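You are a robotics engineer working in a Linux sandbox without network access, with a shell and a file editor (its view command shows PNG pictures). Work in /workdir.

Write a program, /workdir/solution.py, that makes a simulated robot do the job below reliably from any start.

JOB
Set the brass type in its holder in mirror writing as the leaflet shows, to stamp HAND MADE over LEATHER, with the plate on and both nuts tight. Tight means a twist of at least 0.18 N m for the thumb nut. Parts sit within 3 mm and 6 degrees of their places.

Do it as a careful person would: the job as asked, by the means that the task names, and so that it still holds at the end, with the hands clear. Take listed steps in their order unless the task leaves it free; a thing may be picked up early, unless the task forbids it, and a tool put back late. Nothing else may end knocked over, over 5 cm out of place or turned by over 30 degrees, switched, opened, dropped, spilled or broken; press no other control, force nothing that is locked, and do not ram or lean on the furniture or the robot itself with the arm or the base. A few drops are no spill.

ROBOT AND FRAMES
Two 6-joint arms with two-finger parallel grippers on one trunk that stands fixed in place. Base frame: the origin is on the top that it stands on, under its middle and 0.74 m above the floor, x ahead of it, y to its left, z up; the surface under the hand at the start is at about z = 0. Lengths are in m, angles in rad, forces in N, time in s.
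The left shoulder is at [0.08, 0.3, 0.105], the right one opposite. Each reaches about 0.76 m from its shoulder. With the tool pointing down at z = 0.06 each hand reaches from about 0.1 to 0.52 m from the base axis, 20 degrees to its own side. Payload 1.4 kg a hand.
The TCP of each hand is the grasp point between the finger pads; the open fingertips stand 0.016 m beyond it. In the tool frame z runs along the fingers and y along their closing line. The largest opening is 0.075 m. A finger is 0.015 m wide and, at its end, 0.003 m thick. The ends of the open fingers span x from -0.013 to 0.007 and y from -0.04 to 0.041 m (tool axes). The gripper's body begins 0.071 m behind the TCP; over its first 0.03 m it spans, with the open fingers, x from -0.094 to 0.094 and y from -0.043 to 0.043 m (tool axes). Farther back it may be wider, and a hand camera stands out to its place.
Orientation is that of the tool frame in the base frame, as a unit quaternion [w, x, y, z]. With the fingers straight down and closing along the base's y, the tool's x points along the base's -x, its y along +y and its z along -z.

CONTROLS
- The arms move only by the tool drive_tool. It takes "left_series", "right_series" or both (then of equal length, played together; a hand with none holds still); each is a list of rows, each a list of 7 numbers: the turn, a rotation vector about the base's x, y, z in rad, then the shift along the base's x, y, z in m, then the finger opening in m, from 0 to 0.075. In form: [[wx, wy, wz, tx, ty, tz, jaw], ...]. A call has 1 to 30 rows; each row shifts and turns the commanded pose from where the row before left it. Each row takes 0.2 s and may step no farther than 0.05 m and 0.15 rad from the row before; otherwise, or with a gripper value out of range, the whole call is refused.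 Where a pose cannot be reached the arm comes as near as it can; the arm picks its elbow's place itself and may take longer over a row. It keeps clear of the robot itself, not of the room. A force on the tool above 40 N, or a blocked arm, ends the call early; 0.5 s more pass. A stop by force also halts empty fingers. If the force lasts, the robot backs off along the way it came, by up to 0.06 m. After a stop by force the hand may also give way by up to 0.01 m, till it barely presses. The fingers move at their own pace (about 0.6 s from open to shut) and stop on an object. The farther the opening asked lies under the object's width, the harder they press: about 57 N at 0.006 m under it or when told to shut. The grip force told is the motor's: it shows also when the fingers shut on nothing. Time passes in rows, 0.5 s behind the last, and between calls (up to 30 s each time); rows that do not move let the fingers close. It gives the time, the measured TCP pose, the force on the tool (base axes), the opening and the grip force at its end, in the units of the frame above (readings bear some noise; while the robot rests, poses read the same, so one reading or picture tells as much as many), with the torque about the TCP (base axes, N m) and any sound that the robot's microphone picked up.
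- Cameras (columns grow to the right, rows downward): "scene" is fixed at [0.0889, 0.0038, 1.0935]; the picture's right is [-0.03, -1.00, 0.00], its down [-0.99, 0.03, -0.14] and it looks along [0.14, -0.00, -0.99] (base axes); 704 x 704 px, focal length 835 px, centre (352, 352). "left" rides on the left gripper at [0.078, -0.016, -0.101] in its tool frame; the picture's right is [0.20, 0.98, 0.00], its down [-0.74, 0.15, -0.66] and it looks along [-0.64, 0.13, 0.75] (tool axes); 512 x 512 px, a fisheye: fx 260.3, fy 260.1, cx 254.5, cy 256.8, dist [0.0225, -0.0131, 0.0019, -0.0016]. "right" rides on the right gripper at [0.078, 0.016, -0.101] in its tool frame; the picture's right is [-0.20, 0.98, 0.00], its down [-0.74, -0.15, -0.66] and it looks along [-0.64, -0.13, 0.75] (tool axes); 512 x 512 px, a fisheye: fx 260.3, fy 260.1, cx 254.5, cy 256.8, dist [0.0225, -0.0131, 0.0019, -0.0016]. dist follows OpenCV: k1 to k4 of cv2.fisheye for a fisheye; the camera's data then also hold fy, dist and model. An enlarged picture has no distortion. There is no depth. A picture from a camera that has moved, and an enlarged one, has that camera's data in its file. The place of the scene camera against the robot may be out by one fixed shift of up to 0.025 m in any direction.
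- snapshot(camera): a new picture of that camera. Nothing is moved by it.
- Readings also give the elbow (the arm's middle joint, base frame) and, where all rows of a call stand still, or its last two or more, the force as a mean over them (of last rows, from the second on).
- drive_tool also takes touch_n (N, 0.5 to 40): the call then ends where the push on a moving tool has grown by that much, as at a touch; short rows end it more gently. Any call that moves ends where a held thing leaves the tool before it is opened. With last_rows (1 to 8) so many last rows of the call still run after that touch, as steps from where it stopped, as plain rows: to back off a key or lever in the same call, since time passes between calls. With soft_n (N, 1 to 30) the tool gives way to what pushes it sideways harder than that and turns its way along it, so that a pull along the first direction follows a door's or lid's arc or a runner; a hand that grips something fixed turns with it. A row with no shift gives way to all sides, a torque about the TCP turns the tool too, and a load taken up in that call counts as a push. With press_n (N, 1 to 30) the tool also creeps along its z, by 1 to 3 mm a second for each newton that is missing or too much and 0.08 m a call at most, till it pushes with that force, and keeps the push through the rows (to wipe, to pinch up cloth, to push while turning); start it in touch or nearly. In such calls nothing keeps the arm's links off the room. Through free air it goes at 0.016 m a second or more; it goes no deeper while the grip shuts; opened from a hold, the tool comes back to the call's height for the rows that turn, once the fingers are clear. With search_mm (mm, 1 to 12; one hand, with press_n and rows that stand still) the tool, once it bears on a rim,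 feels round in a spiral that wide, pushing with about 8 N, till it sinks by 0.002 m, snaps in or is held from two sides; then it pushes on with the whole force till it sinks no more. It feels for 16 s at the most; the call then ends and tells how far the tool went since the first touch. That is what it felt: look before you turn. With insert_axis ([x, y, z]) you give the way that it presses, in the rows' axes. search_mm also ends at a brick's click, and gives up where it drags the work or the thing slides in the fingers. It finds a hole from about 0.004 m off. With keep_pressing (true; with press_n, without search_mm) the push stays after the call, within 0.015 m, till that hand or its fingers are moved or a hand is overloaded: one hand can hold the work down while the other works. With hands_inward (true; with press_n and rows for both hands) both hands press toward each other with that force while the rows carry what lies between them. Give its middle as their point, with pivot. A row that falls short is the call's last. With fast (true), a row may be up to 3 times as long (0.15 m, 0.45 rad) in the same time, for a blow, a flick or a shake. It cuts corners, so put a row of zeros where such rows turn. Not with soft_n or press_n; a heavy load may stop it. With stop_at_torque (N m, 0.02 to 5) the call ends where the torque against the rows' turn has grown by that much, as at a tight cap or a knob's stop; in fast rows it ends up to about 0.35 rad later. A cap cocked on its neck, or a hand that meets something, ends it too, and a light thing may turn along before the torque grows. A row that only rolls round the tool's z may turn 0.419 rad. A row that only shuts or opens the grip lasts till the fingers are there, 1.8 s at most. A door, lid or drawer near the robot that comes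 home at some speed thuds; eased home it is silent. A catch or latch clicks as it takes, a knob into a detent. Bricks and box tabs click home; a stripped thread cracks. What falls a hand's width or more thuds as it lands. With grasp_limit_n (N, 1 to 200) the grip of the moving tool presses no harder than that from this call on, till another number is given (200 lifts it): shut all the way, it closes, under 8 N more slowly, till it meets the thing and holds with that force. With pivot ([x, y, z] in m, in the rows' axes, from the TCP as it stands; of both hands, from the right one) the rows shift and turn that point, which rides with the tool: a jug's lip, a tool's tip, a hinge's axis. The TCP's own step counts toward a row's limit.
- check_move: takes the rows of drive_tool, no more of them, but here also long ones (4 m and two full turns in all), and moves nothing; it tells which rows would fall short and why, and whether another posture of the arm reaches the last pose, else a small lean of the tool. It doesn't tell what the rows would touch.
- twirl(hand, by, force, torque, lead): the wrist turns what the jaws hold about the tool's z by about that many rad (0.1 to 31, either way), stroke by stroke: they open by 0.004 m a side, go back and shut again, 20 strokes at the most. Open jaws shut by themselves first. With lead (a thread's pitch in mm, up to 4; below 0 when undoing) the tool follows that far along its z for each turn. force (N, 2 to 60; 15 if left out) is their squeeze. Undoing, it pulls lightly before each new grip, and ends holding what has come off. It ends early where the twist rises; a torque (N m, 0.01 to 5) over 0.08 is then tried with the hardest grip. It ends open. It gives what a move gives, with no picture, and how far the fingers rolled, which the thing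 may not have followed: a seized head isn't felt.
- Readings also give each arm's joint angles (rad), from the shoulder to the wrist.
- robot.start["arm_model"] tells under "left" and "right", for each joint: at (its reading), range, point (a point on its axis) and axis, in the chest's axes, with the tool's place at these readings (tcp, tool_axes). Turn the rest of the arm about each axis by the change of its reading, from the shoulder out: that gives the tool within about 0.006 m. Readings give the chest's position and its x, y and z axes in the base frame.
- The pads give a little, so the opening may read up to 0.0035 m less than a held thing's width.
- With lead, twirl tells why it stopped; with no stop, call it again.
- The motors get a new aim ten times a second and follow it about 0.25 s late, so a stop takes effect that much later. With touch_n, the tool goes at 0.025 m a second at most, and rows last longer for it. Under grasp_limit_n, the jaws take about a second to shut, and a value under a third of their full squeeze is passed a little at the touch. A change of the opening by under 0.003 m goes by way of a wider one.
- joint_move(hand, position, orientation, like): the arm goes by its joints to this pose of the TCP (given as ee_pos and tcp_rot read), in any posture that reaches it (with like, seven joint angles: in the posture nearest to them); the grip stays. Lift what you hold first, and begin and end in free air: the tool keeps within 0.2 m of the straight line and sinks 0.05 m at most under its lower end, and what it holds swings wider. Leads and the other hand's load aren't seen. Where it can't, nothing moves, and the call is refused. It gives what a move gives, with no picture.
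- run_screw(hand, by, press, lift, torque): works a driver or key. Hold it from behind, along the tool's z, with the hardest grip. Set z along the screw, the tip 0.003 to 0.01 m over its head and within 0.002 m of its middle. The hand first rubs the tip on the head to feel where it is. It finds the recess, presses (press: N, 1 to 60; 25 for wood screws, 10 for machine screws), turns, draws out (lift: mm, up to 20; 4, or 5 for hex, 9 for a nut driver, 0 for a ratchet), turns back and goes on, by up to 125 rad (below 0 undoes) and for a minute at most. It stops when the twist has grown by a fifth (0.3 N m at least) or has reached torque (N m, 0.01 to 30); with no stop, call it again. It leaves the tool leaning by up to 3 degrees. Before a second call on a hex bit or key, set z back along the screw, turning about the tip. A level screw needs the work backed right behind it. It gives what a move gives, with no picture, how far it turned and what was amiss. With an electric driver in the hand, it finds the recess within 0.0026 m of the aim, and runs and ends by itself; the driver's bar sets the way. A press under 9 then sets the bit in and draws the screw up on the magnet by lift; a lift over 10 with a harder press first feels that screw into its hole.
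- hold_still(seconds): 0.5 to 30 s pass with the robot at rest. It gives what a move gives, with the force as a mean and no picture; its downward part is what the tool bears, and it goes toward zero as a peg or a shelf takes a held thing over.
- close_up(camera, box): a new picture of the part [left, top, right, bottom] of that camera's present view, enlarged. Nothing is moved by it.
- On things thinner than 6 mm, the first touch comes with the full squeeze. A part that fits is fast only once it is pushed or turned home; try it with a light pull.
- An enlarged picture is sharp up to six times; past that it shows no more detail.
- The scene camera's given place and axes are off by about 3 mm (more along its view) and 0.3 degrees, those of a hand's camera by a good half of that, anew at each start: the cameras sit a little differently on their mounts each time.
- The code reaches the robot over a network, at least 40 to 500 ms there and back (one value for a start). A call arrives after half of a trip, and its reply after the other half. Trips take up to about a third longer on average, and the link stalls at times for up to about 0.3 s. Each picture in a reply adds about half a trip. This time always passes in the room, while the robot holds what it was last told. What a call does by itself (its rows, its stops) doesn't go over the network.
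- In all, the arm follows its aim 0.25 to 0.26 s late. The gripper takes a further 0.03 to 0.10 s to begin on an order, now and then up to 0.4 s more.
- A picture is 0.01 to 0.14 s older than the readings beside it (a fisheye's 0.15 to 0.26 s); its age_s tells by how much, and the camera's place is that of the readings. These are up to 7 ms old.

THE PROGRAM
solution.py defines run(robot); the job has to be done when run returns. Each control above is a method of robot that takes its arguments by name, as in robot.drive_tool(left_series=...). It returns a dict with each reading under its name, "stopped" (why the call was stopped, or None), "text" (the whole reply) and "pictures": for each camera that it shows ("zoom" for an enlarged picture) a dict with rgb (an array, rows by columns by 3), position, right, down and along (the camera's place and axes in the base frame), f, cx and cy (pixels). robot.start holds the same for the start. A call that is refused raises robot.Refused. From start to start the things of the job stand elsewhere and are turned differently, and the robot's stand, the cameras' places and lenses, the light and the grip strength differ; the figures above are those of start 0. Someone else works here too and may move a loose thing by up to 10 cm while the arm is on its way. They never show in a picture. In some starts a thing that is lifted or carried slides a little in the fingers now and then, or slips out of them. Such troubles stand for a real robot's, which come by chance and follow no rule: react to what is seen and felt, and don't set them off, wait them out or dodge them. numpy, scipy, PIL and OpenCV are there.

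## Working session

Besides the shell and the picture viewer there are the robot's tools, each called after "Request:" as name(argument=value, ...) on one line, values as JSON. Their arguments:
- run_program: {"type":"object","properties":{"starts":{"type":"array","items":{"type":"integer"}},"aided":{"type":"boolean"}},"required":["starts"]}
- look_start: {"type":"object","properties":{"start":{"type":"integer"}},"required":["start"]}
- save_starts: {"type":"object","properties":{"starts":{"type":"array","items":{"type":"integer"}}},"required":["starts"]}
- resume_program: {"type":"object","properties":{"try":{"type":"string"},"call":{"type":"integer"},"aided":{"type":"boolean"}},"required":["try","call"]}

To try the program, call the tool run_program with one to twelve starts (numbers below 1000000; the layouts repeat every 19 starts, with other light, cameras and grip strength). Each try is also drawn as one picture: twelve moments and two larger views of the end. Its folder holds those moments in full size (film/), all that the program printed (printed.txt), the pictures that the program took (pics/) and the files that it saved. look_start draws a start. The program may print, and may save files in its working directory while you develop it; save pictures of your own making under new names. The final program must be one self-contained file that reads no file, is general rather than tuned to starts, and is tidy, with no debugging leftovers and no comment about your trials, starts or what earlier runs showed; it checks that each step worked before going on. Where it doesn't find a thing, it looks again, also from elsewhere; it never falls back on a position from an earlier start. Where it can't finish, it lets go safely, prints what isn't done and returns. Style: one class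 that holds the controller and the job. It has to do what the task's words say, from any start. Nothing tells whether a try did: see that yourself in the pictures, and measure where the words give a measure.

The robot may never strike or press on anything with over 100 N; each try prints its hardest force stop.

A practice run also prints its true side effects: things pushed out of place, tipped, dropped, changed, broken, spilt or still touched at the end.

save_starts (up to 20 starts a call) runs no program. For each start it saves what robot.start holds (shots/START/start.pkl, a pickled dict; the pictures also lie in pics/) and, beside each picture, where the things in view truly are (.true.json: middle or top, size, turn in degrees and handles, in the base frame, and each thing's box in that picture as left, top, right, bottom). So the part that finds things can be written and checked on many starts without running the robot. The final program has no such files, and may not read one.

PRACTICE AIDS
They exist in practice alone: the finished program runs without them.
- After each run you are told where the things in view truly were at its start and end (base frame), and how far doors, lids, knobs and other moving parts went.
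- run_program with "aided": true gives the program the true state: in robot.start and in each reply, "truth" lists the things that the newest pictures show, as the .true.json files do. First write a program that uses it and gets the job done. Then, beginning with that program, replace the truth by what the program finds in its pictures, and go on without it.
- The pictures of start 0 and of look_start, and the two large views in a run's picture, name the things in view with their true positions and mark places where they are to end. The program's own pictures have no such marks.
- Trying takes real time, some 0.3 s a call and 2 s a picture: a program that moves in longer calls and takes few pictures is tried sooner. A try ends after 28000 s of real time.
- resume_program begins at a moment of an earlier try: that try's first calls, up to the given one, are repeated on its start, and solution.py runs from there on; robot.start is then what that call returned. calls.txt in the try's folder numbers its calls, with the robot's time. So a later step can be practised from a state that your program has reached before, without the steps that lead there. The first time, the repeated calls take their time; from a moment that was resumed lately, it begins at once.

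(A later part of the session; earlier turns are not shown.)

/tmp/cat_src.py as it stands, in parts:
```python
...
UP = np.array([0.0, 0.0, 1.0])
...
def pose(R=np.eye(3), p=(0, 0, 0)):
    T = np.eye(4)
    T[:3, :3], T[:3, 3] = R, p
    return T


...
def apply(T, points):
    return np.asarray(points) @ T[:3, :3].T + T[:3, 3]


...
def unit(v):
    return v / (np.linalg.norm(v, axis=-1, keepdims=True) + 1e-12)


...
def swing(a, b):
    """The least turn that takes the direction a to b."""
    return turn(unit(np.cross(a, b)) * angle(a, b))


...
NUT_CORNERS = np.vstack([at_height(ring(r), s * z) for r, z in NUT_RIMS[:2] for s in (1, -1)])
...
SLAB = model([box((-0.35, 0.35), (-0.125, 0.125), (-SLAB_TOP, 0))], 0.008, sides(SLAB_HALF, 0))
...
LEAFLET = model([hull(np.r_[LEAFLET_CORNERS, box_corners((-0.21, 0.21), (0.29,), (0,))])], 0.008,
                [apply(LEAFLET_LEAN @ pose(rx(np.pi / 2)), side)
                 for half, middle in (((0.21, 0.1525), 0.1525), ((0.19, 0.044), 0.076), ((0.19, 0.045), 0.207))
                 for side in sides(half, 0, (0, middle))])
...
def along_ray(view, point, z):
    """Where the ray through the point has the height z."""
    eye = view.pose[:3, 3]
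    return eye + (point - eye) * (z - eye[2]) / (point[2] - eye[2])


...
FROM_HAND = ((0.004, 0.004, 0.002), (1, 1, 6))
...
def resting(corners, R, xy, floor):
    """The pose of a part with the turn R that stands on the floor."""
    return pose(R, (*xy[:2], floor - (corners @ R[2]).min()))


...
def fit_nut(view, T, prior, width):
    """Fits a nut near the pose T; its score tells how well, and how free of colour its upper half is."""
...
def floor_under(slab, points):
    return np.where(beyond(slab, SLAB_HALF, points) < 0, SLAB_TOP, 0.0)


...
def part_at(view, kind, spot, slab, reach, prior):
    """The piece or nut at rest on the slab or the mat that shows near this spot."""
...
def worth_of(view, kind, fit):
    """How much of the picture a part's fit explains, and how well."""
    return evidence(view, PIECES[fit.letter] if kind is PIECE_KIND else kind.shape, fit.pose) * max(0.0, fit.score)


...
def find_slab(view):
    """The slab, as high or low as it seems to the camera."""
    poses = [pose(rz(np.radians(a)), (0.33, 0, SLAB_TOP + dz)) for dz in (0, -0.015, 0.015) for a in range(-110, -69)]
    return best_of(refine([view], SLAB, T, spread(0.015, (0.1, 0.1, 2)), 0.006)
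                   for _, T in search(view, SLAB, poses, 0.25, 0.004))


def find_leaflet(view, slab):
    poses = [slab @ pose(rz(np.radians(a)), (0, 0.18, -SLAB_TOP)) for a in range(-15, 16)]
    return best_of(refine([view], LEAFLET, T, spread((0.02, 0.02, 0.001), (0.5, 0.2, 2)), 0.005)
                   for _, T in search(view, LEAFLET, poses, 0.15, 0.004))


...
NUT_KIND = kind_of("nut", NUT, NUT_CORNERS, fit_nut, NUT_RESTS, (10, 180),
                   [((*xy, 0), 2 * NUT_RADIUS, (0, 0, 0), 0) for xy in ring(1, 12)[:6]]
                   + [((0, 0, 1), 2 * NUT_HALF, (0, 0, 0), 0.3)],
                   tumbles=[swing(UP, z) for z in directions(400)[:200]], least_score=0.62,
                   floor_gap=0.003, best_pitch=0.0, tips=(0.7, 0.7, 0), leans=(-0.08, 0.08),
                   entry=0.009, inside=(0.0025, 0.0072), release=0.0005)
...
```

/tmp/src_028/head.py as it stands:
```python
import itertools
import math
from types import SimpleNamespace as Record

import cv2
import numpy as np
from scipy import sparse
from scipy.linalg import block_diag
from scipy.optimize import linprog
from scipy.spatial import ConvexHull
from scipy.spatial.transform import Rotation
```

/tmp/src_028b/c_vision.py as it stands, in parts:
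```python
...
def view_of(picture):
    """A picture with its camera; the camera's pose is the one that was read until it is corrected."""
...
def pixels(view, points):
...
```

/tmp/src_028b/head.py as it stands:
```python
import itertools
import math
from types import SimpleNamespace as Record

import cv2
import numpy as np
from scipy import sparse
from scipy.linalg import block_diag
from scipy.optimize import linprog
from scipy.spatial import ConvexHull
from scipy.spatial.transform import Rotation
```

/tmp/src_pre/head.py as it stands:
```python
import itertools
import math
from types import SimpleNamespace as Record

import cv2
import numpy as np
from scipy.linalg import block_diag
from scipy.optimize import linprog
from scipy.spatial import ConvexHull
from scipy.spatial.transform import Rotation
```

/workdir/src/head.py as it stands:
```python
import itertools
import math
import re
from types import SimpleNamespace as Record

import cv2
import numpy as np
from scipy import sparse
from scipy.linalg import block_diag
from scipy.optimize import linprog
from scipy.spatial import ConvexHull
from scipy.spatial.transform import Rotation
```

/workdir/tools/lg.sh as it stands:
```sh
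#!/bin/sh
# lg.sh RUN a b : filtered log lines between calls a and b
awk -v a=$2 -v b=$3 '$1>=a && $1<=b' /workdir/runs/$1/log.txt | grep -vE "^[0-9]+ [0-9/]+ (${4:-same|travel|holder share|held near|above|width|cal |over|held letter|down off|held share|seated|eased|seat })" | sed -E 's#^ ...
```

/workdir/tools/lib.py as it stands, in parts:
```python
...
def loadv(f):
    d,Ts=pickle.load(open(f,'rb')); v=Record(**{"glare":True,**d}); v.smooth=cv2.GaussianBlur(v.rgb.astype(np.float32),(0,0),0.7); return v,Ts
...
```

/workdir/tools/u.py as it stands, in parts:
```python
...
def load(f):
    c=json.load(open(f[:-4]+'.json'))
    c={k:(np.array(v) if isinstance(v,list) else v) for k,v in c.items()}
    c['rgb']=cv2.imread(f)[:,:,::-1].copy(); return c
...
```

```bash
cd /workdir; sed -n '/^def seen_edges/,$p' src/c_vision.py
```

```text
def seen_edges(view, shape, T):
    """The model's edge points in sight, their directions, and how exactly each can be placed."""
    eye, bulge = apply(inv(T), view.pose[:3, 3]), shape.bulge
    across = unit(np.cross(shape.along, eye - shape.points))
    outward = (across * unit(bulge)).sum(1, keepdims=True)
    outline = abs(outward) > 0.7
    exact = (abs(outward[:, 0]) > 0.9) | ~bulge.any(1)      # beside a face seen edge-on, metal mirrors what is behind
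    radius = np.linalg.norm(bulge, axis=1, keepdims=True)
    points = shape.points + outline * (radius * np.sign(outward) * across - bulge) + shape.aside * across
    seen = ~hidden(shape.cores, points, eye) & (abs((unit(eye - points) * shape.along).sum(1)) < 0.97)
    seen &= ~shape.drawn | (unit(eye - points)[:, 2] > 0.2)
    for k, shaft in enumerate(shape.shafts):
        sunk = shape.shaft_of == k
        p = points[sunk]
        seen[sunk] = distance([shaft], p + (eye - p) * p[:, 2:] / (p[:, 2:] - eye[2])) < -0.0003
    seen[seen] = in_sight(view, apply(T, points[seen]))
    return points[seen], shape.along[seen], np.where(exact[seen], 1.0, 0.1)


def edge_maps(image, shown):
    """For eight directions, how clearly an edge runs that way at each cell (0 to 1)."""
    root = np.sqrt(image + 10)
    gx, gy = (cv2.Sobel(root, cv2.CV_32F, *d) / 4 for d in ((1, 0), (0, 1)))
    xx, xy, yy = (gx * gx).sum(2), (gx * gy).sum(2), (gy * gy).sum(2)
    shown = cv2.erode(shown.astype(np.uint8), np.ones((3, 3)))
    maps = []
    for a in np.arange(8) * np.pi / 8:
        lead = np.maximum(math.cos(2 * a) * (yy - xx) - 2 * math.sin(2 * a) * xy, 0)
        maps.append(cv2.GaussianBlur(shown * (lead / (xx + yy + 0.12)) ** 2, (0, 0), 0.8))
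    return np.array(maps, np.float32)


def way_of(steps):
    """Which of the edge maps' directions each step has."""
    return np.round(np.arctan2(steps[:, 1], steps[:, 0]) * 8 / np.pi).astype(int) % 8


def search(view, shape, poses, reach, cell, keep=4, most=120, alone=0.0, masks=()):
    """Slides each pose by up to reach, level with the first; gives the best few as (score, pose).

    With alone, a place scores by how much better it fits than those that far from it.
    """
    level, eye = shift(z=poses[0][2, 3]), view.pose[:3, 3]

    def drop(p):
        return (p + (eye - p) * (p[:, 2:] - level[2, 3]) / np.minimum(p[:, 2:] - eye[2], -0.01))[:, :2]

    drawn = []
    for T in poses:
        points, along, _ = seen_edges(view, shape, T)
        if len(points) >= 12:
            pick = np.linspace(0, len(points) - 1, min(most, len(points))).astype(int)
            p = drop(apply(T, points[pick]))
            d = drop(apply(T, points[pick] + 1e-4 * along[pick])) - p
            drawn.append((T, p, way_of(d)))
    if not drawn:
        return []
    n = int(reach / cell)
    spots = np.vstack([p for _, p, _ in drawn])
    low, high = spots.min(0) - n * cell, spots.max(0) + (n + 2) * cell
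    if (high - low).max() > 1500 * cell:
        return []
    maps, found = edge_maps(*flatten(view, level, low, high, cell, masks)), []
    for T, p, ways in drawn:
        scores = np.zeros((2 * n + 1, 2 * n + 1), np.float32)
        for way, (i, j) in zip(ways, np.round((p - low) / cell).astype(int)):
            scores += maps[way, j - n:j + n + 1, i - n:i + n + 1]
        stretch = (eye[2] - T[2, 3]) / (eye[2] - level[2, 3]) * cell
        if alone:
            m = round(alone / cell)
            wide = np.pad(cv2.dilate(scores, np.ones((3, 3))), m, "edge")
            scores -= np.max([wide[j:j + 2 * n + 1, i:i + 2 * n + 1]
                              for i, j in np.round(ring(m, 24, (m, m))).astype(int)], axis=0)
        _, score, _, (i, j) = cv2.minMaxLoc(scores)
        found.append((score / len(p), shift((i - n) * stretch, (j - n) * stretch) @ T))
    best, some = [], shape.points[::9]
    for score, T in sorted(found, key=lambda f: -f[0]):
        if len(best) < keep and all(abs(apply(T, some) - apply(B, some)).max() > 5 * cell for _, B in best):
            best.append((score, T))
    return best


def crowding(points, radius):
    """For each point, about how many of them lie within the radius."""
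    return np.exp(-(np.linalg.norm(points[:, None] - points, axis=2) / radius) ** 2).sum(1)


def evidence(view, shape, T):
    """The length of the model's edges that the picture shows, less that of the missing ones, in points.

    Edges that overlap count once, and those in line with a decoy half.
    """
    points, along, exact = seen_edges(view, shape, T)
    offset, clear, _, _ = measure_edges(view, T, points, along, exact, 0.0003)
    found = (abs(offset) < 0.0003 + 0.0002 * (1 - exact)) * np.minimum(clear / 0.3, 1)
    points = apply(T, points)
    crowd = crowding(pixels(view, points), 0.0008 / pixel_size(view, T[:3, 3])) * (1 + covered(view, view.decoys, points))
    return float(((1.6 * found - 0.6) / crowd).sum())


def measure_edges(view, T, points, along, exact, width):
    """For each point: how far off the nearest edge lies (m), how clear and exact it is, and how a twist moves it."""
    if not len(points):
        return np.zeros(0), np.zeros(0), np.zeros(0), np.zeros((0, 6))
    uv = pixels(view, apply(T, points))
    slope = np.stack([pixels(view, apply(T, points + 1e-6 * e)) - uv for e in np.eye(3)], 2) * 1e6
    tangent = unit(np.einsum("nij,nj->ni", slope, along))
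    normal = tangent[:, ::-1] * [-1, 1]
    pull = np.einsum("ni,nij->nj", normal, slope)
    size = pixel_size(view, apply(T, points.mean(0)))
    sigma = max(width / size, 1.0)
    step = max(0.5, sigma / 5)
    s = np.arange(-14, 15) * step
    line = uv[:, None] + s[:, None] * normal[:, None]
    profile = sum(sample(view.smooth, line + k * step * tangent[:, None]) for k in (-3, -1, 1, 3)) / 4
    rise = np.linalg.norm(profile[:, 2:] - profile[:, :-2], axis=2)
    strength = rise[:, 1:-1] / np.sqrt(profile[:, 2:-2].max(2) + 10)
    peak = (rise[:, 1:-1] >= rise[:, :-2]) & (rise[:, 1:-1] > rise[:, 2:])
    clear = peak * strength ** 2 / (strength ** 2 + 0.5 ** 2)
    k, n = (clear * np.exp(-0.5 * (s[2:-2] / sigma) ** 2)).argmax(1), np.arange(len(uv))
    a, b, c = rise[n, k], rise[n, k + 1], rise[n, k + 2]
    offset = s[k + 2] + step * np.clip(0.5 * (a - c) / np.minimum(a - 2 * b + c, -1e-6), -1, 1)
    return offset * size, clear[n, k], exact, np.c_[pull, np.cross(points, pull)] * size


def refine(views, shape, T, prior, width, expected=None):
    """Draws the model on to the edges in the views, from up to about width away.

    prior is the covariance of the pose round expected. Gives the pose, its covariance
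    and the share of the model's edges that were found.
    """
    expected = T if expected is None else expected
    fine = max(0.00018, min(pixel_size(v, T[:3, 3]) for v in views))
    widths, stiffness = np.geomspace(max(width, fine), fine, 5), np.linalg.inv(prior)
    for w in [widths[0], *widths, fine]:
        offset, clear, exact, J = map(np.concatenate,
                                      zip(*(measure_edges(v, T, *seen_edges(v, shape, T), w) for v in views)))
        if len(offset) < 12:
            return Record(pose=T, cov=prior, share=0.0, count=0)
        x, away = np.zeros(6), twist_of(inv(T) @ expected)
        for _ in range(4):
            trust = clear * (exact if w < 0.0005 else 1) / (1 + ((offset - J @ x) / (0.7 * w)) ** 2) ** 2 / w ** 2
            information = J.T @ (J * trust[:, None]) + stiffness
            x = np.linalg.solve(information, J.T @ (trust * offset) + stiffness @ away)
        T = T @ twist(x)
    found = (abs(offset - J @ x) < 1.2 * fine + 0.0003 * (1 - exact)) * np.minimum(clear / 0.3, 1)
    return Record(pose=T, cov=np.linalg.inv(information), share=float(found.mean()), count=len(offset))


def best_of(fits):
    return max(fits, key=lambda fit: fit.share, default=Record(share=0.0))


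def upright_spread(T, metres, degrees):
    """A covariance given along the world's axes, for a part with the pose T."""
    A = adjoint(pose(T[:3, :3].T))
    return A @ spread(metres, degrees) @ A.T


def sighted_spread(view, T, across, along, degrees):
    """A covariance given across and along the line of sight, for a part with the pose T."""
    A = adjoint(pose(T[:3, :3].T @ swing(UP, unit(view.pose[:3, 3] - T[:3, 3]))))
    return A @ spread((across, across, along), degrees) @ A.T
```

```bash
cd /workdir; ls runs/032_start71/pics | head -30 | tr '\n' ' '; cat tools/u.py; cat > /tmp/q3.py <<'E'
exec(open('/workdir/tools/lib.py').read())
f=sorted(glob.glob('/workdir/runs/032_start71/state*.pkl'))[0]; d=pickle.load(open(f,'rb')); print(d['holder'].round(3)); print(d['slab'].round(3)); print(d['leaflet'].round(3))
E
python3 /tmp/q3.py; cat runs/032_start71/pics/003_zoom.json; cat tools/p3.sh
```

```text
000_left.json 000_left.png 000_right.json 000_right.png 000_scene.json 000_scene.png 002_scene.json 002_scene.png 003_zoom.json 003_zoom.png 004_zoom.json 004_zoom.png 005_zoom.json 005_zoom.png 006_zoom.json 006_zoom.png 007_zoom.json 007_zoom.png 008_zoom.json 008_zoom.png 009_zoom.json 009_zoom.png 010_zoom.json 010_zoom.png 011_zoom.json 011_zoom.png 012_zoom.json 012_zoom.png 018_left.json 018_left.png import json, cv2, numpy as np, pickle, sys
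sys.path.insert(0,'/workdir'); sys.path.insert(0,'/workdir/tools')
from mont import mont
np.set_printoptions(precision=4,suppress=True,linewidth=170)
def load(f):
    c=json.load(open(f[:-4]+'.json'))
    c={k:(np.array(v) if isinstance(v,list) else v) for k,v in c.items()}
    c['rgb']=cv2.imread(f)[:,:,::-1].copy(); return c
def proj(c,P):
    d=np.atleast_2d(P)-c['position']; x,y,z=d@c['right'],d@c['down'],d@c['along']
    if 'dist' in c:
        r=np.hypot(x,y)+1e-12; t=np.arctan2(r,z); k=c['dist']; td=t*(1+k[0]*t**2+k[1]*t**4+k[2]*t**6+k[3]*t**8)
        return np.c_[c['cx']+c['f']*td*x/r,c['cy']+c['fy']*td*y/r]
    return np.c_[c['cx']+c['f']*x/z,c['cy']+c['f']*y/z]
def rect(c,ctr,half,res,ax=(0,-1,0),ay=(-1,0,0)):
    u=np.arange(-half[0],half[0],res); v=np.arange(-half[1],half[1],res); U,V=np.meshgrid(u,v)
    P=np.array(ctr)+U.reshape(-1,1)*np.array(ax)+V.reshape(-1,1)*np.array(ay)
    m=proj(c,P).astype(np.float32).reshape(*U.shape,2)
    return cv2.remap(c['rgb'],m[...,0],m[...,1],cv2.INTER_CUBIC)
[[-0.004 -1.     0.     0.611]
 [ 1.    -0.004  0.    -0.18 ]
 [-0.     0.     1.     0.017]
 [ 0.     0.     0.     1.   ]]
[[ 0.001  1.    -0.     0.269]
 [-1.     0.001  0.    -0.099]
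 [ 0.     0.     1.     0.012]
 [ 0.     0.     0.     1.   ]]
[[-0.028  1.     0.01   0.455]
 [-1.    -0.028  0.001 -0.1  ]
 [ 0.001 -0.01   1.     0.001]
 [ 0.     0.     0.     1.   ]]
{"position": [0.021, 0.0354, 1.0205], "right": [-0.3359, -0.9419, 0.0], "down": [-0.9145, 0.3261, -0.2395], "along": [0.2256, -0.0804, -0.9709], "f": 1828.8, "cx": -168.6, "cy": 343.3, "age_s": 0.041}cd /workdir; (python3 tools/p3.py a 0 1 2 3 4 5 6 7 > /tmp/oa 2>&1 &  python3 tools/p3.py b 8 9 10 12 13 15 16 18 >/tmp/ob 2>&1; wait); cat /tmp/oa /tmp/ob; python3 -c "
exec(open('/workdir/tools/lib.py').read())
mont((pickle.load(open('/tmp/imsa.pkl','rb'))+pickle.load(open('/tmp/imsb.pkl','rb')))[:112],10,150,'/tmp/m.png')"
```

```bash
cd /workdir; cat > /tmp/q4.py <<'E'
exec(open('/workdir/tools/lib.py').read())
ims=[]
for r in ['032_start64','032_start47','032_start72','032_start118']:
  for f in ['000','002']:
    v=view_of(load(f'/workdir/runs/{r}/pics/{f}_scene.png')); v.pose=v.read
    t=time.time(); fit=find_slab(v); lf=find_leaflet(v,fit.pose)
    print(r,f,'slab %.2f'%fit.share,fit.count,fit.pose[:3,3].round(3),'leaf %.2f'%lf.share,lf.share and lf.pose[:3,3].round(3),'%.1f'%(time.time()-t))
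    im=np.ascontiguousarray(v.rgb[:,:,::-1])
    for sh,F in ((SLAB,fit),(LEAFLET,lf)):
        if F.share:
            for p in pixels(v,apply(F.pose,sh.points)): cv2.circle(im,tuple(np.round(p).astype(int).tolist()),1,(0,0,255),-1)
    ims.append(cv2.resize(im,(470,470),interpolation=cv2.INTER_AREA))
cv2.imwrite('/tmp/m.png',np.vstack([np.hstack(ims[:4]),np.hstack(ims[4:])]))
E
python3 /tmp/q4.py; sed -n '1,/^def seen_edges/p' src/c_vision.py
```

```text
032_start64 000 slab 0.77 226 [0.066 0.032 0.001] leaf 0.49 [ 0.203 -0.054 -0.011] 0.7
032_start64 002 slab 0.82 236 [ 0.071  0.132 -0.003] leaf 0.50 [ 0.364  0.135 -0.014] 0.6
032_start47 000 slab 0.80 232 [ 0.354 -0.023  0.03 ] leaf 0.62 [ 0.531 -0.026  0.017] 0.6
032_start47 002 slab 0.78 232 [ 0.355 -0.023  0.03 ] leaf 0.58 [ 0.54  -0.027  0.018] 0.5
032_start72 000 slab 0.92 236 [ 0.319 -0.054  0.014] leaf 0.64 [ 0.498 -0.052  0.002] 0.5
032_start72 002 slab 0.84 236 [ 0.32  -0.052  0.013] leaf 0.61 [ 0.494 -0.056  0.001] 0.5
032_start118 000 slab 0.76 236 [ 0.359 -0.109  0.022] leaf 0.82 [ 0.552 -0.12   0.01 ] 0.6
032_start118 002 slab 0.96 236 [ 0.359 -0.11   0.022] leaf 0.99 [ 0.552 -0.119  0.011] 0.6
# ---------------------------------------------------------------- fitting models to pictures

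def view_of(picture):
    """A picture with its camera; the camera's pose is the one that was read until it is corrected."""
    u, _, vt = np.linalg.svd(np.c_[picture["right"], picture["down"], picture["along"]])
    rgb, read = np.asarray(picture["rgb"]), pose(u @ vt, picture["position"])
    return Record(rgb=rgb, smooth=cv2.GaussianBlur(rgb.astype(np.float32), (0, 0), 0.7), size=np.array(rgb.shape[1::-1]),
                  read=read, pose=read, blockers=[], decoys=[], glare=True, dist=picture.get("dist"),
                  focal=np.array([picture["f"], picture.get("fy", picture["f"])]),
                  centre=np.array([picture["cx"], picture["cy"]]) - 0.5)


def pixels(view, points):
    points = (points - view.pose[:3, 3]) @ view.pose[:3, :3]
    xy, z = points[..., :2], points[..., 2:]
    if view.dist is None:
        return view.centre + view.focal * xy / np.maximum(z, 1e-3)
    r = np.linalg.norm(xy, axis=-1, keepdims=True) + 1e-12
    t = np.arctan2(r, z)
    return view.centre + view.focal * xy / r * t * np.polyval([*view.dist[::-1], 1], np.minimum(t, 1.3) ** 2)


def in_view(view, uv, border=4):
    return ((uv > border) & (uv < view.size - border)).all(-1)


def in_sight(view, points, border=4):
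    return in_view(view, pixels(view, points), border) & ~hidden(view.blockers, points, view.pose[:3, 3])


def covered(view, solids, points):
    """Which points are in line with one of the solids, before or behind it."""
    return hidden(solids, 2 * points - view.pose[:3, 3], view.pose[:3, 3])


def pixel_size(view, point):
    """The width of a pixel at this point, in metres."""
    return (point - view.pose[:3, 3]) @ view.pose[:3, 2] / view.focal[0]


def along_ray(view, point, z):
    """Where the ray through the point has the height z."""
    eye = view.pose[:3, 3]
    return eye + (point - eye) * (z - eye[2]) / (point[2] - eye[2])


def in_frame(view, T):
    """The view with the world moved by T."""
    return changed(view, pose=T @ view.pose, blockers=placed(T, view.blockers))


def sample(image, uv):
    uv = uv.astype(np.float32)
    return cv2.remap(image, uv[..., 0], uv[..., 1], cv2.INTER_LINEAR, borderMode=cv2.BORDER_REPLICATE)


def grid_on(plane, low, high, cell):
    """Points on a plane, in columns along its x and rows along its y."""
    x, y = np.meshgrid(np.arange(low[0], high[0], cell), np.arange(low[1], high[1], cell))
    return apply(plane, np.dstack([x, y, 0 * x]))


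def flatten(view, plane, low, high, cell, masks=()):
    """The picture laid out on a plane's grid, and which cells it shows past these solids."""
    points = grid_on(plane, low, high, cell)
    uv, blur = pixels(view, points), 0.4 * cell / max(pixel_size(view, points.mean((0, 1))), cell / 20)
    image = cv2.GaussianBlur(view.smooth, (0, 0), blur) if blur > 0.6 else view.smooth
    return sample(image, uv), in_view(view, uv, 1) & ~hidden(masks, points, view.pose[:3, 3])


def seen_edges(view, shape, T):
```

View /tmp/m.png

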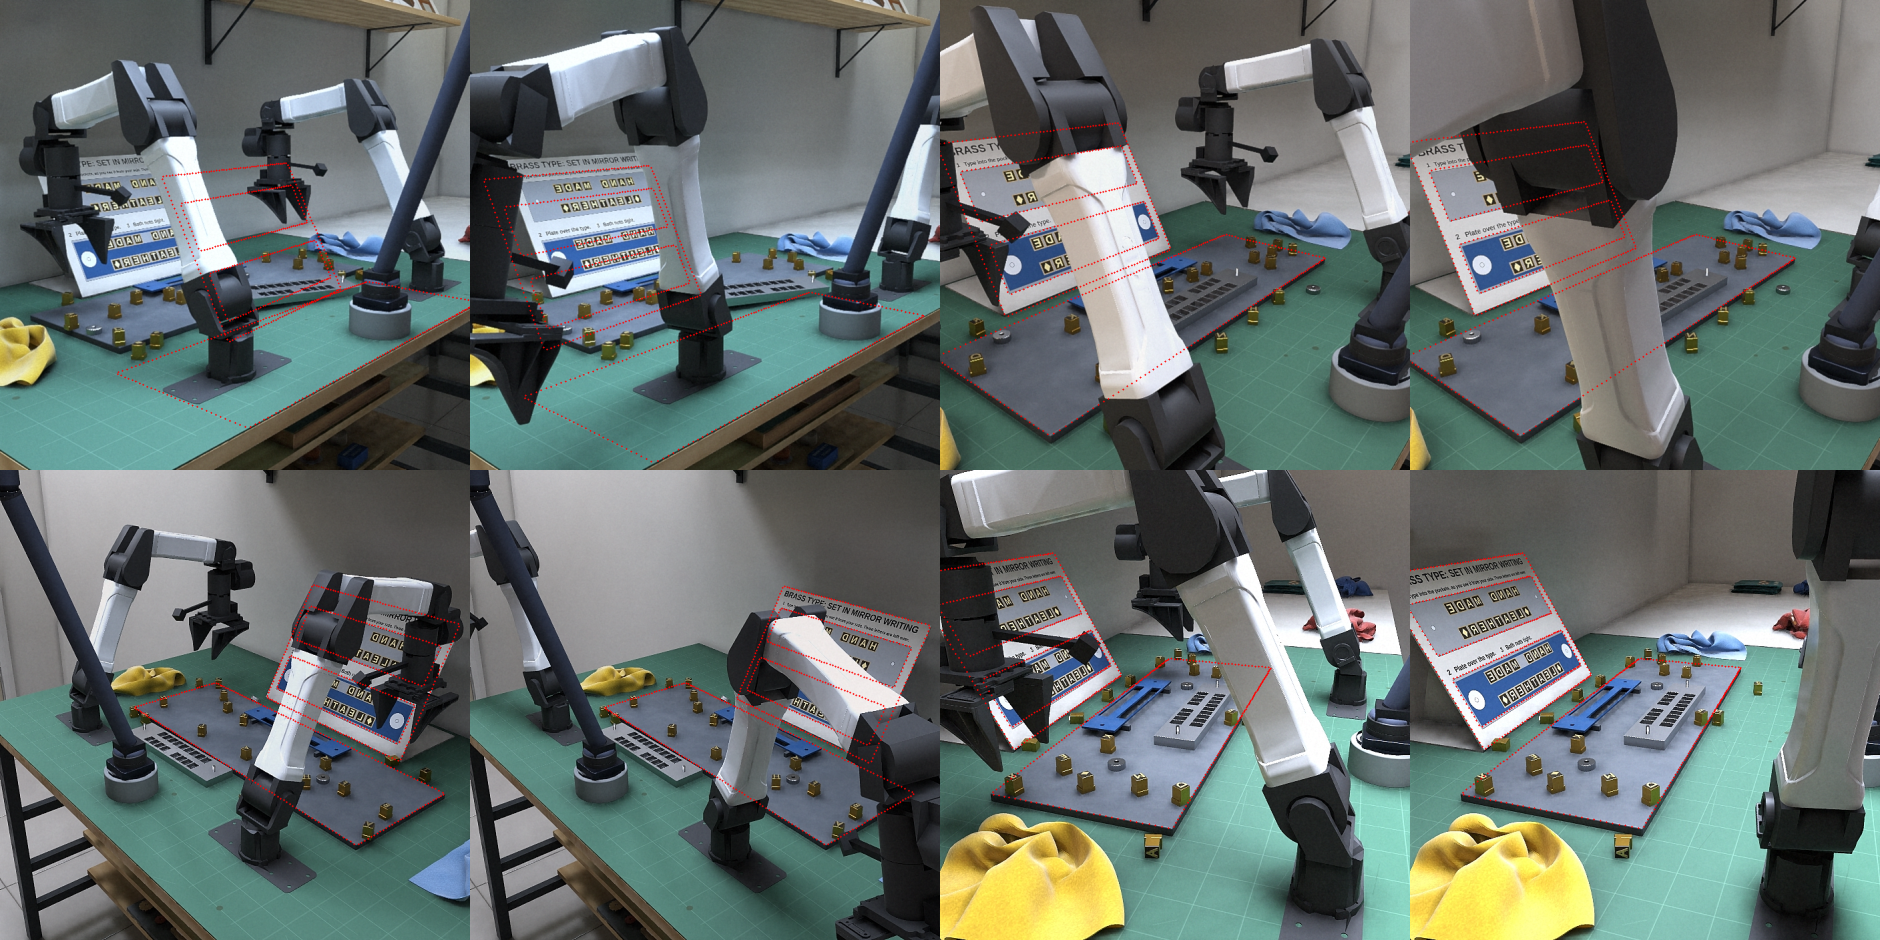

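```bash
cd /workdir; sh tools/lg.sh 032_start60 215 270 xxx 130 | awk 'NR<16 || NR>108'; sh tools/lg.sh 032_start60 296 312 xxx 130 | head -30; sh tools/lg.sh 032_start72 12 20 xxx 170 | tail -12
```

```text
215 422 relocate None None score 0.72 [ 0.4 -0.9 -1.   0.1  0.4 -2.6] 
215 422 above -1.0 moved [ 0.8 -0.5 -0. ]
216 424 down off [-1.4  1.2 -0.4 -0.  -0.3 -0.2]
217 426 width 24.1 of 25.5
219 427 held near 0.72
219 427 held share 0.72 n 214 [-0.38 -0.92  0.62  0.17 -0.1   0.01] y 0.13
220 427 check right 20 None
220 427 seat (0.122, 0.0) pitch 1 side 0 head -17
220 427 travel right 43 least 0.020 5
221 427 check right 43 27, 28, 29, 30 
221 427 travel right 46 least 0.024 6
222 427 check right 46 28, 29, 30 
222 427 travel right 49 least 0.025 7
223 427 check right 49 28, 29, 30 
223 427 travel right 48 least 0.017 8
296 476 check right 20 None
296 476 take nut right moves 1 cost 0.62 [ 0.28  -0.509  0.005] tool pitch -0 side 1 head 180
296 476 travel right 9 least 0.025 5
297 476 check right 9 None
299 480 relocate None None score 0.75 [-0.   0.8  0.6 -1.6  0.1 -1.3] 
299 480 above 0.8 moved [ 0.4  0.7 -0.2]
300 480 check right 20 None
301 483 down off [-0.1  0.   0.7 -0.2 -0.1  0.1]
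302 484 width 24.1 of 25.5
304 486 held near 0.76
304 486 held share 0.76 n 214 [ 0.7   0.18  0.49 -0.03 -0.07  0.01] y 0.18
305 486 check right 20 None
305 486 seat (0.122, 0.0) pitch 0 side 0 head -17
305 486 travel right 28 least 0.023 5
306 486 check right 28 None
309 494 same 0.91 of 0.76 [ 0.02  0.02  0.01 -0.02  0.06 -0.  ]
309 494 holder share 0.80 503 [-0.05  0.02 -0.56  1.03 -0.28 -0.08]
311 496 same 0.94 of 0.76 [ 0.03  0.01  0.   -0.    0.09 -0.  ]
311 496 holder share 0.74 487 [ 0.43  0.77 -0.25  0.26  0.22  0.13]
311 496 over [ 1.34 -0.21 12.93 -0.54  0.33  0.19] miss 1.04
12 5 plate 0.0 0.0
12 5 holder [0.9, 0.64, 0.78, 0.43, 0.48, 0.9, 0.46, 0.39]
12 5 holder votes 4.44 of 6
12 5 survey ['nut'] [('L', [0.232, 0.07, 0.024]), ('D', [0.18, 0.27, 0.012]), ('E', [0.18, 0.22, 0.012]), ('N', [0.251, 0.251, 0.024]), ('A', [0.334, -0.201, 0.024]), ('K
12 5 travel left 36 least 0.093 5
13 5 check left 36 None
16 48 cal left 0 share 0.79 753 [ 8.9 11.4 -0.4  3.  -0.2  1.3]
16 48 travel left 46 least 0.027 28
17 48 check left 46 None
19 60 TROUBLE the hand did not get where it was sent
19 60 travel left 37 least 0.019 65
20 60 check left 37 None
```

```bash
cd /workdir; cat > /tmp/q5.py <<'E'
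exec(open('/workdir/tools/lib.py').read())
d=pickle.load(open(sorted(glob.glob('/workdir/runs/032_start70/state*.pkl'))[-1],'rb')); slab=d['slab']
for n in (260,264,268,272):
    v,Ts=loadv(f'/workdir/runs/032_start70/v{n:04d}_rel.pkl'); T=Ts[0]
    print(n,T[:3,3].round(4),T[:3,2].round(2),'floor',floor_under(slab,T[:3,3]))
    for reach in (.016,.004):
        f=part_at(v,NUT_KIND,T[:3,3],slab,reach,FROM_HAND); print('  ',reach,'%.2f'%f.score,f.pose[:3,3].round(4),f.pose[:3,2].round(2),'%.0f'%worth_of(v,NUT_KIND,f))
    up=T[2,:3]; up=unit(up*((0,0,1) if abs(up[2])>.7 else (1,1,0))); R=swing(T[:3,:3]@up,UP)@T[:3,:3]; fl=floor_under(slab,T[:3,3])
    B=resting(NUT_CORNERS,R,along_ray(v,T[:3,3],fl+.0127),fl); f=fit_nut(v,B,FROM_HAND,.001); print('   snap %.2f'%f.score,f.pose[:3,3].round(4),f.pose[:3,2].round(2),'%.0f'%worth_of(v,NUT_KIND,f))
E
python3 /tmp/q5.py
```

```text
260 [ 0.2196 -0.3574  0.016 ] [-1.    0.    0.02] floor 0.0
   0.016 0.53 [ 0.224  -0.3591  0.0045] [-0.  0.  1.] 26
   0.004 0.98 [ 0.2204 -0.3574  0.0135] [ 1.    0.01 -0.01] 82
   snap 0.98 [ 0.2204 -0.3574  0.0136] [-1.   -0.01  0.01] 82
264 [ 0.2209 -0.3586  0.0137] [ 1.   -0.   -0.01] floor 0.0
   0.016 0.97 [ 0.2209 -0.3586  0.0137] [ 1.   -0.   -0.01] 57
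   0.004 0.97 [ 0.2209 -0.3586  0.0137] [ 1.   -0.   -0.01] 57
   snap 0.96 [ 0.2209 -0.3586  0.0137] [ 1.   -0.   -0.01] 57
268 [ 0.2203 -0.3576  0.0134] [-1.   -0.01  0.02] floor 0.0
   0.016 0.55 [ 0.2251 -0.3596  0.003 ] [-0.  0.  1.] 24
   0.004 0.99 [ 0.2204 -0.3576  0.0132] [ 1.    0.01 -0.01] 83
   snap 0.97 [ 0.2203 -0.3576  0.0132] [-1.   -0.01  0.01] 82
272 [ 0.2209 -0.3591  0.0135] [ 1.   -0.01 -0.  ] floor 0.0
   0.016 0.94 [ 0.2209 -0.3591  0.0135] [ 1.   -0.01 -0.  ] 52
   0.004 0.94 [ 0.2209 -0.3591  0.0135] [ 1.   -0.01 -0.  ] 52
   snap 0.94 [ 0.2209 -0.3591  0.0134] [ 1.   -0.01 -0.  ] 51
```

```bash
cd /workdir; ls; wc -l src/*.py; cat tools/build.sh
```

```text
base_dev.py
dev
e1.py
e2.py
e3.py
kin.py
pics
runs
shots
solution.py
src
start0
tools
trk.py
truth_all.txt
   226 src/a_geom.py
    87 src/b_parts.py
   233 src/c_vision.py
   101 src/d_arm.py
   395 src/e_find.py
   188 src/f_hand.py
   255 src/g_motion.py
   490 src/h_look.py
    14 src/head.py
   207 src/i_plan.py
   326 src/j_job.py
  2522 total
#!/bin/sh
# build.sh [dev files...]: dev build;  build.sh final: the clean program
cd /workdir
if [ "$1" = final ]; then cat src/head.py src/[a-z]_*.py | grep -vE '^\s*(note|shot)\(' > solution.py
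else cat src/head.py src/[a-z]_*.py dev/notes.py "$@" > solution.py; fi
python3 -c "import ast;ast.parse(open('/workdir/solution.py').read())" && wc -l solution.py
```

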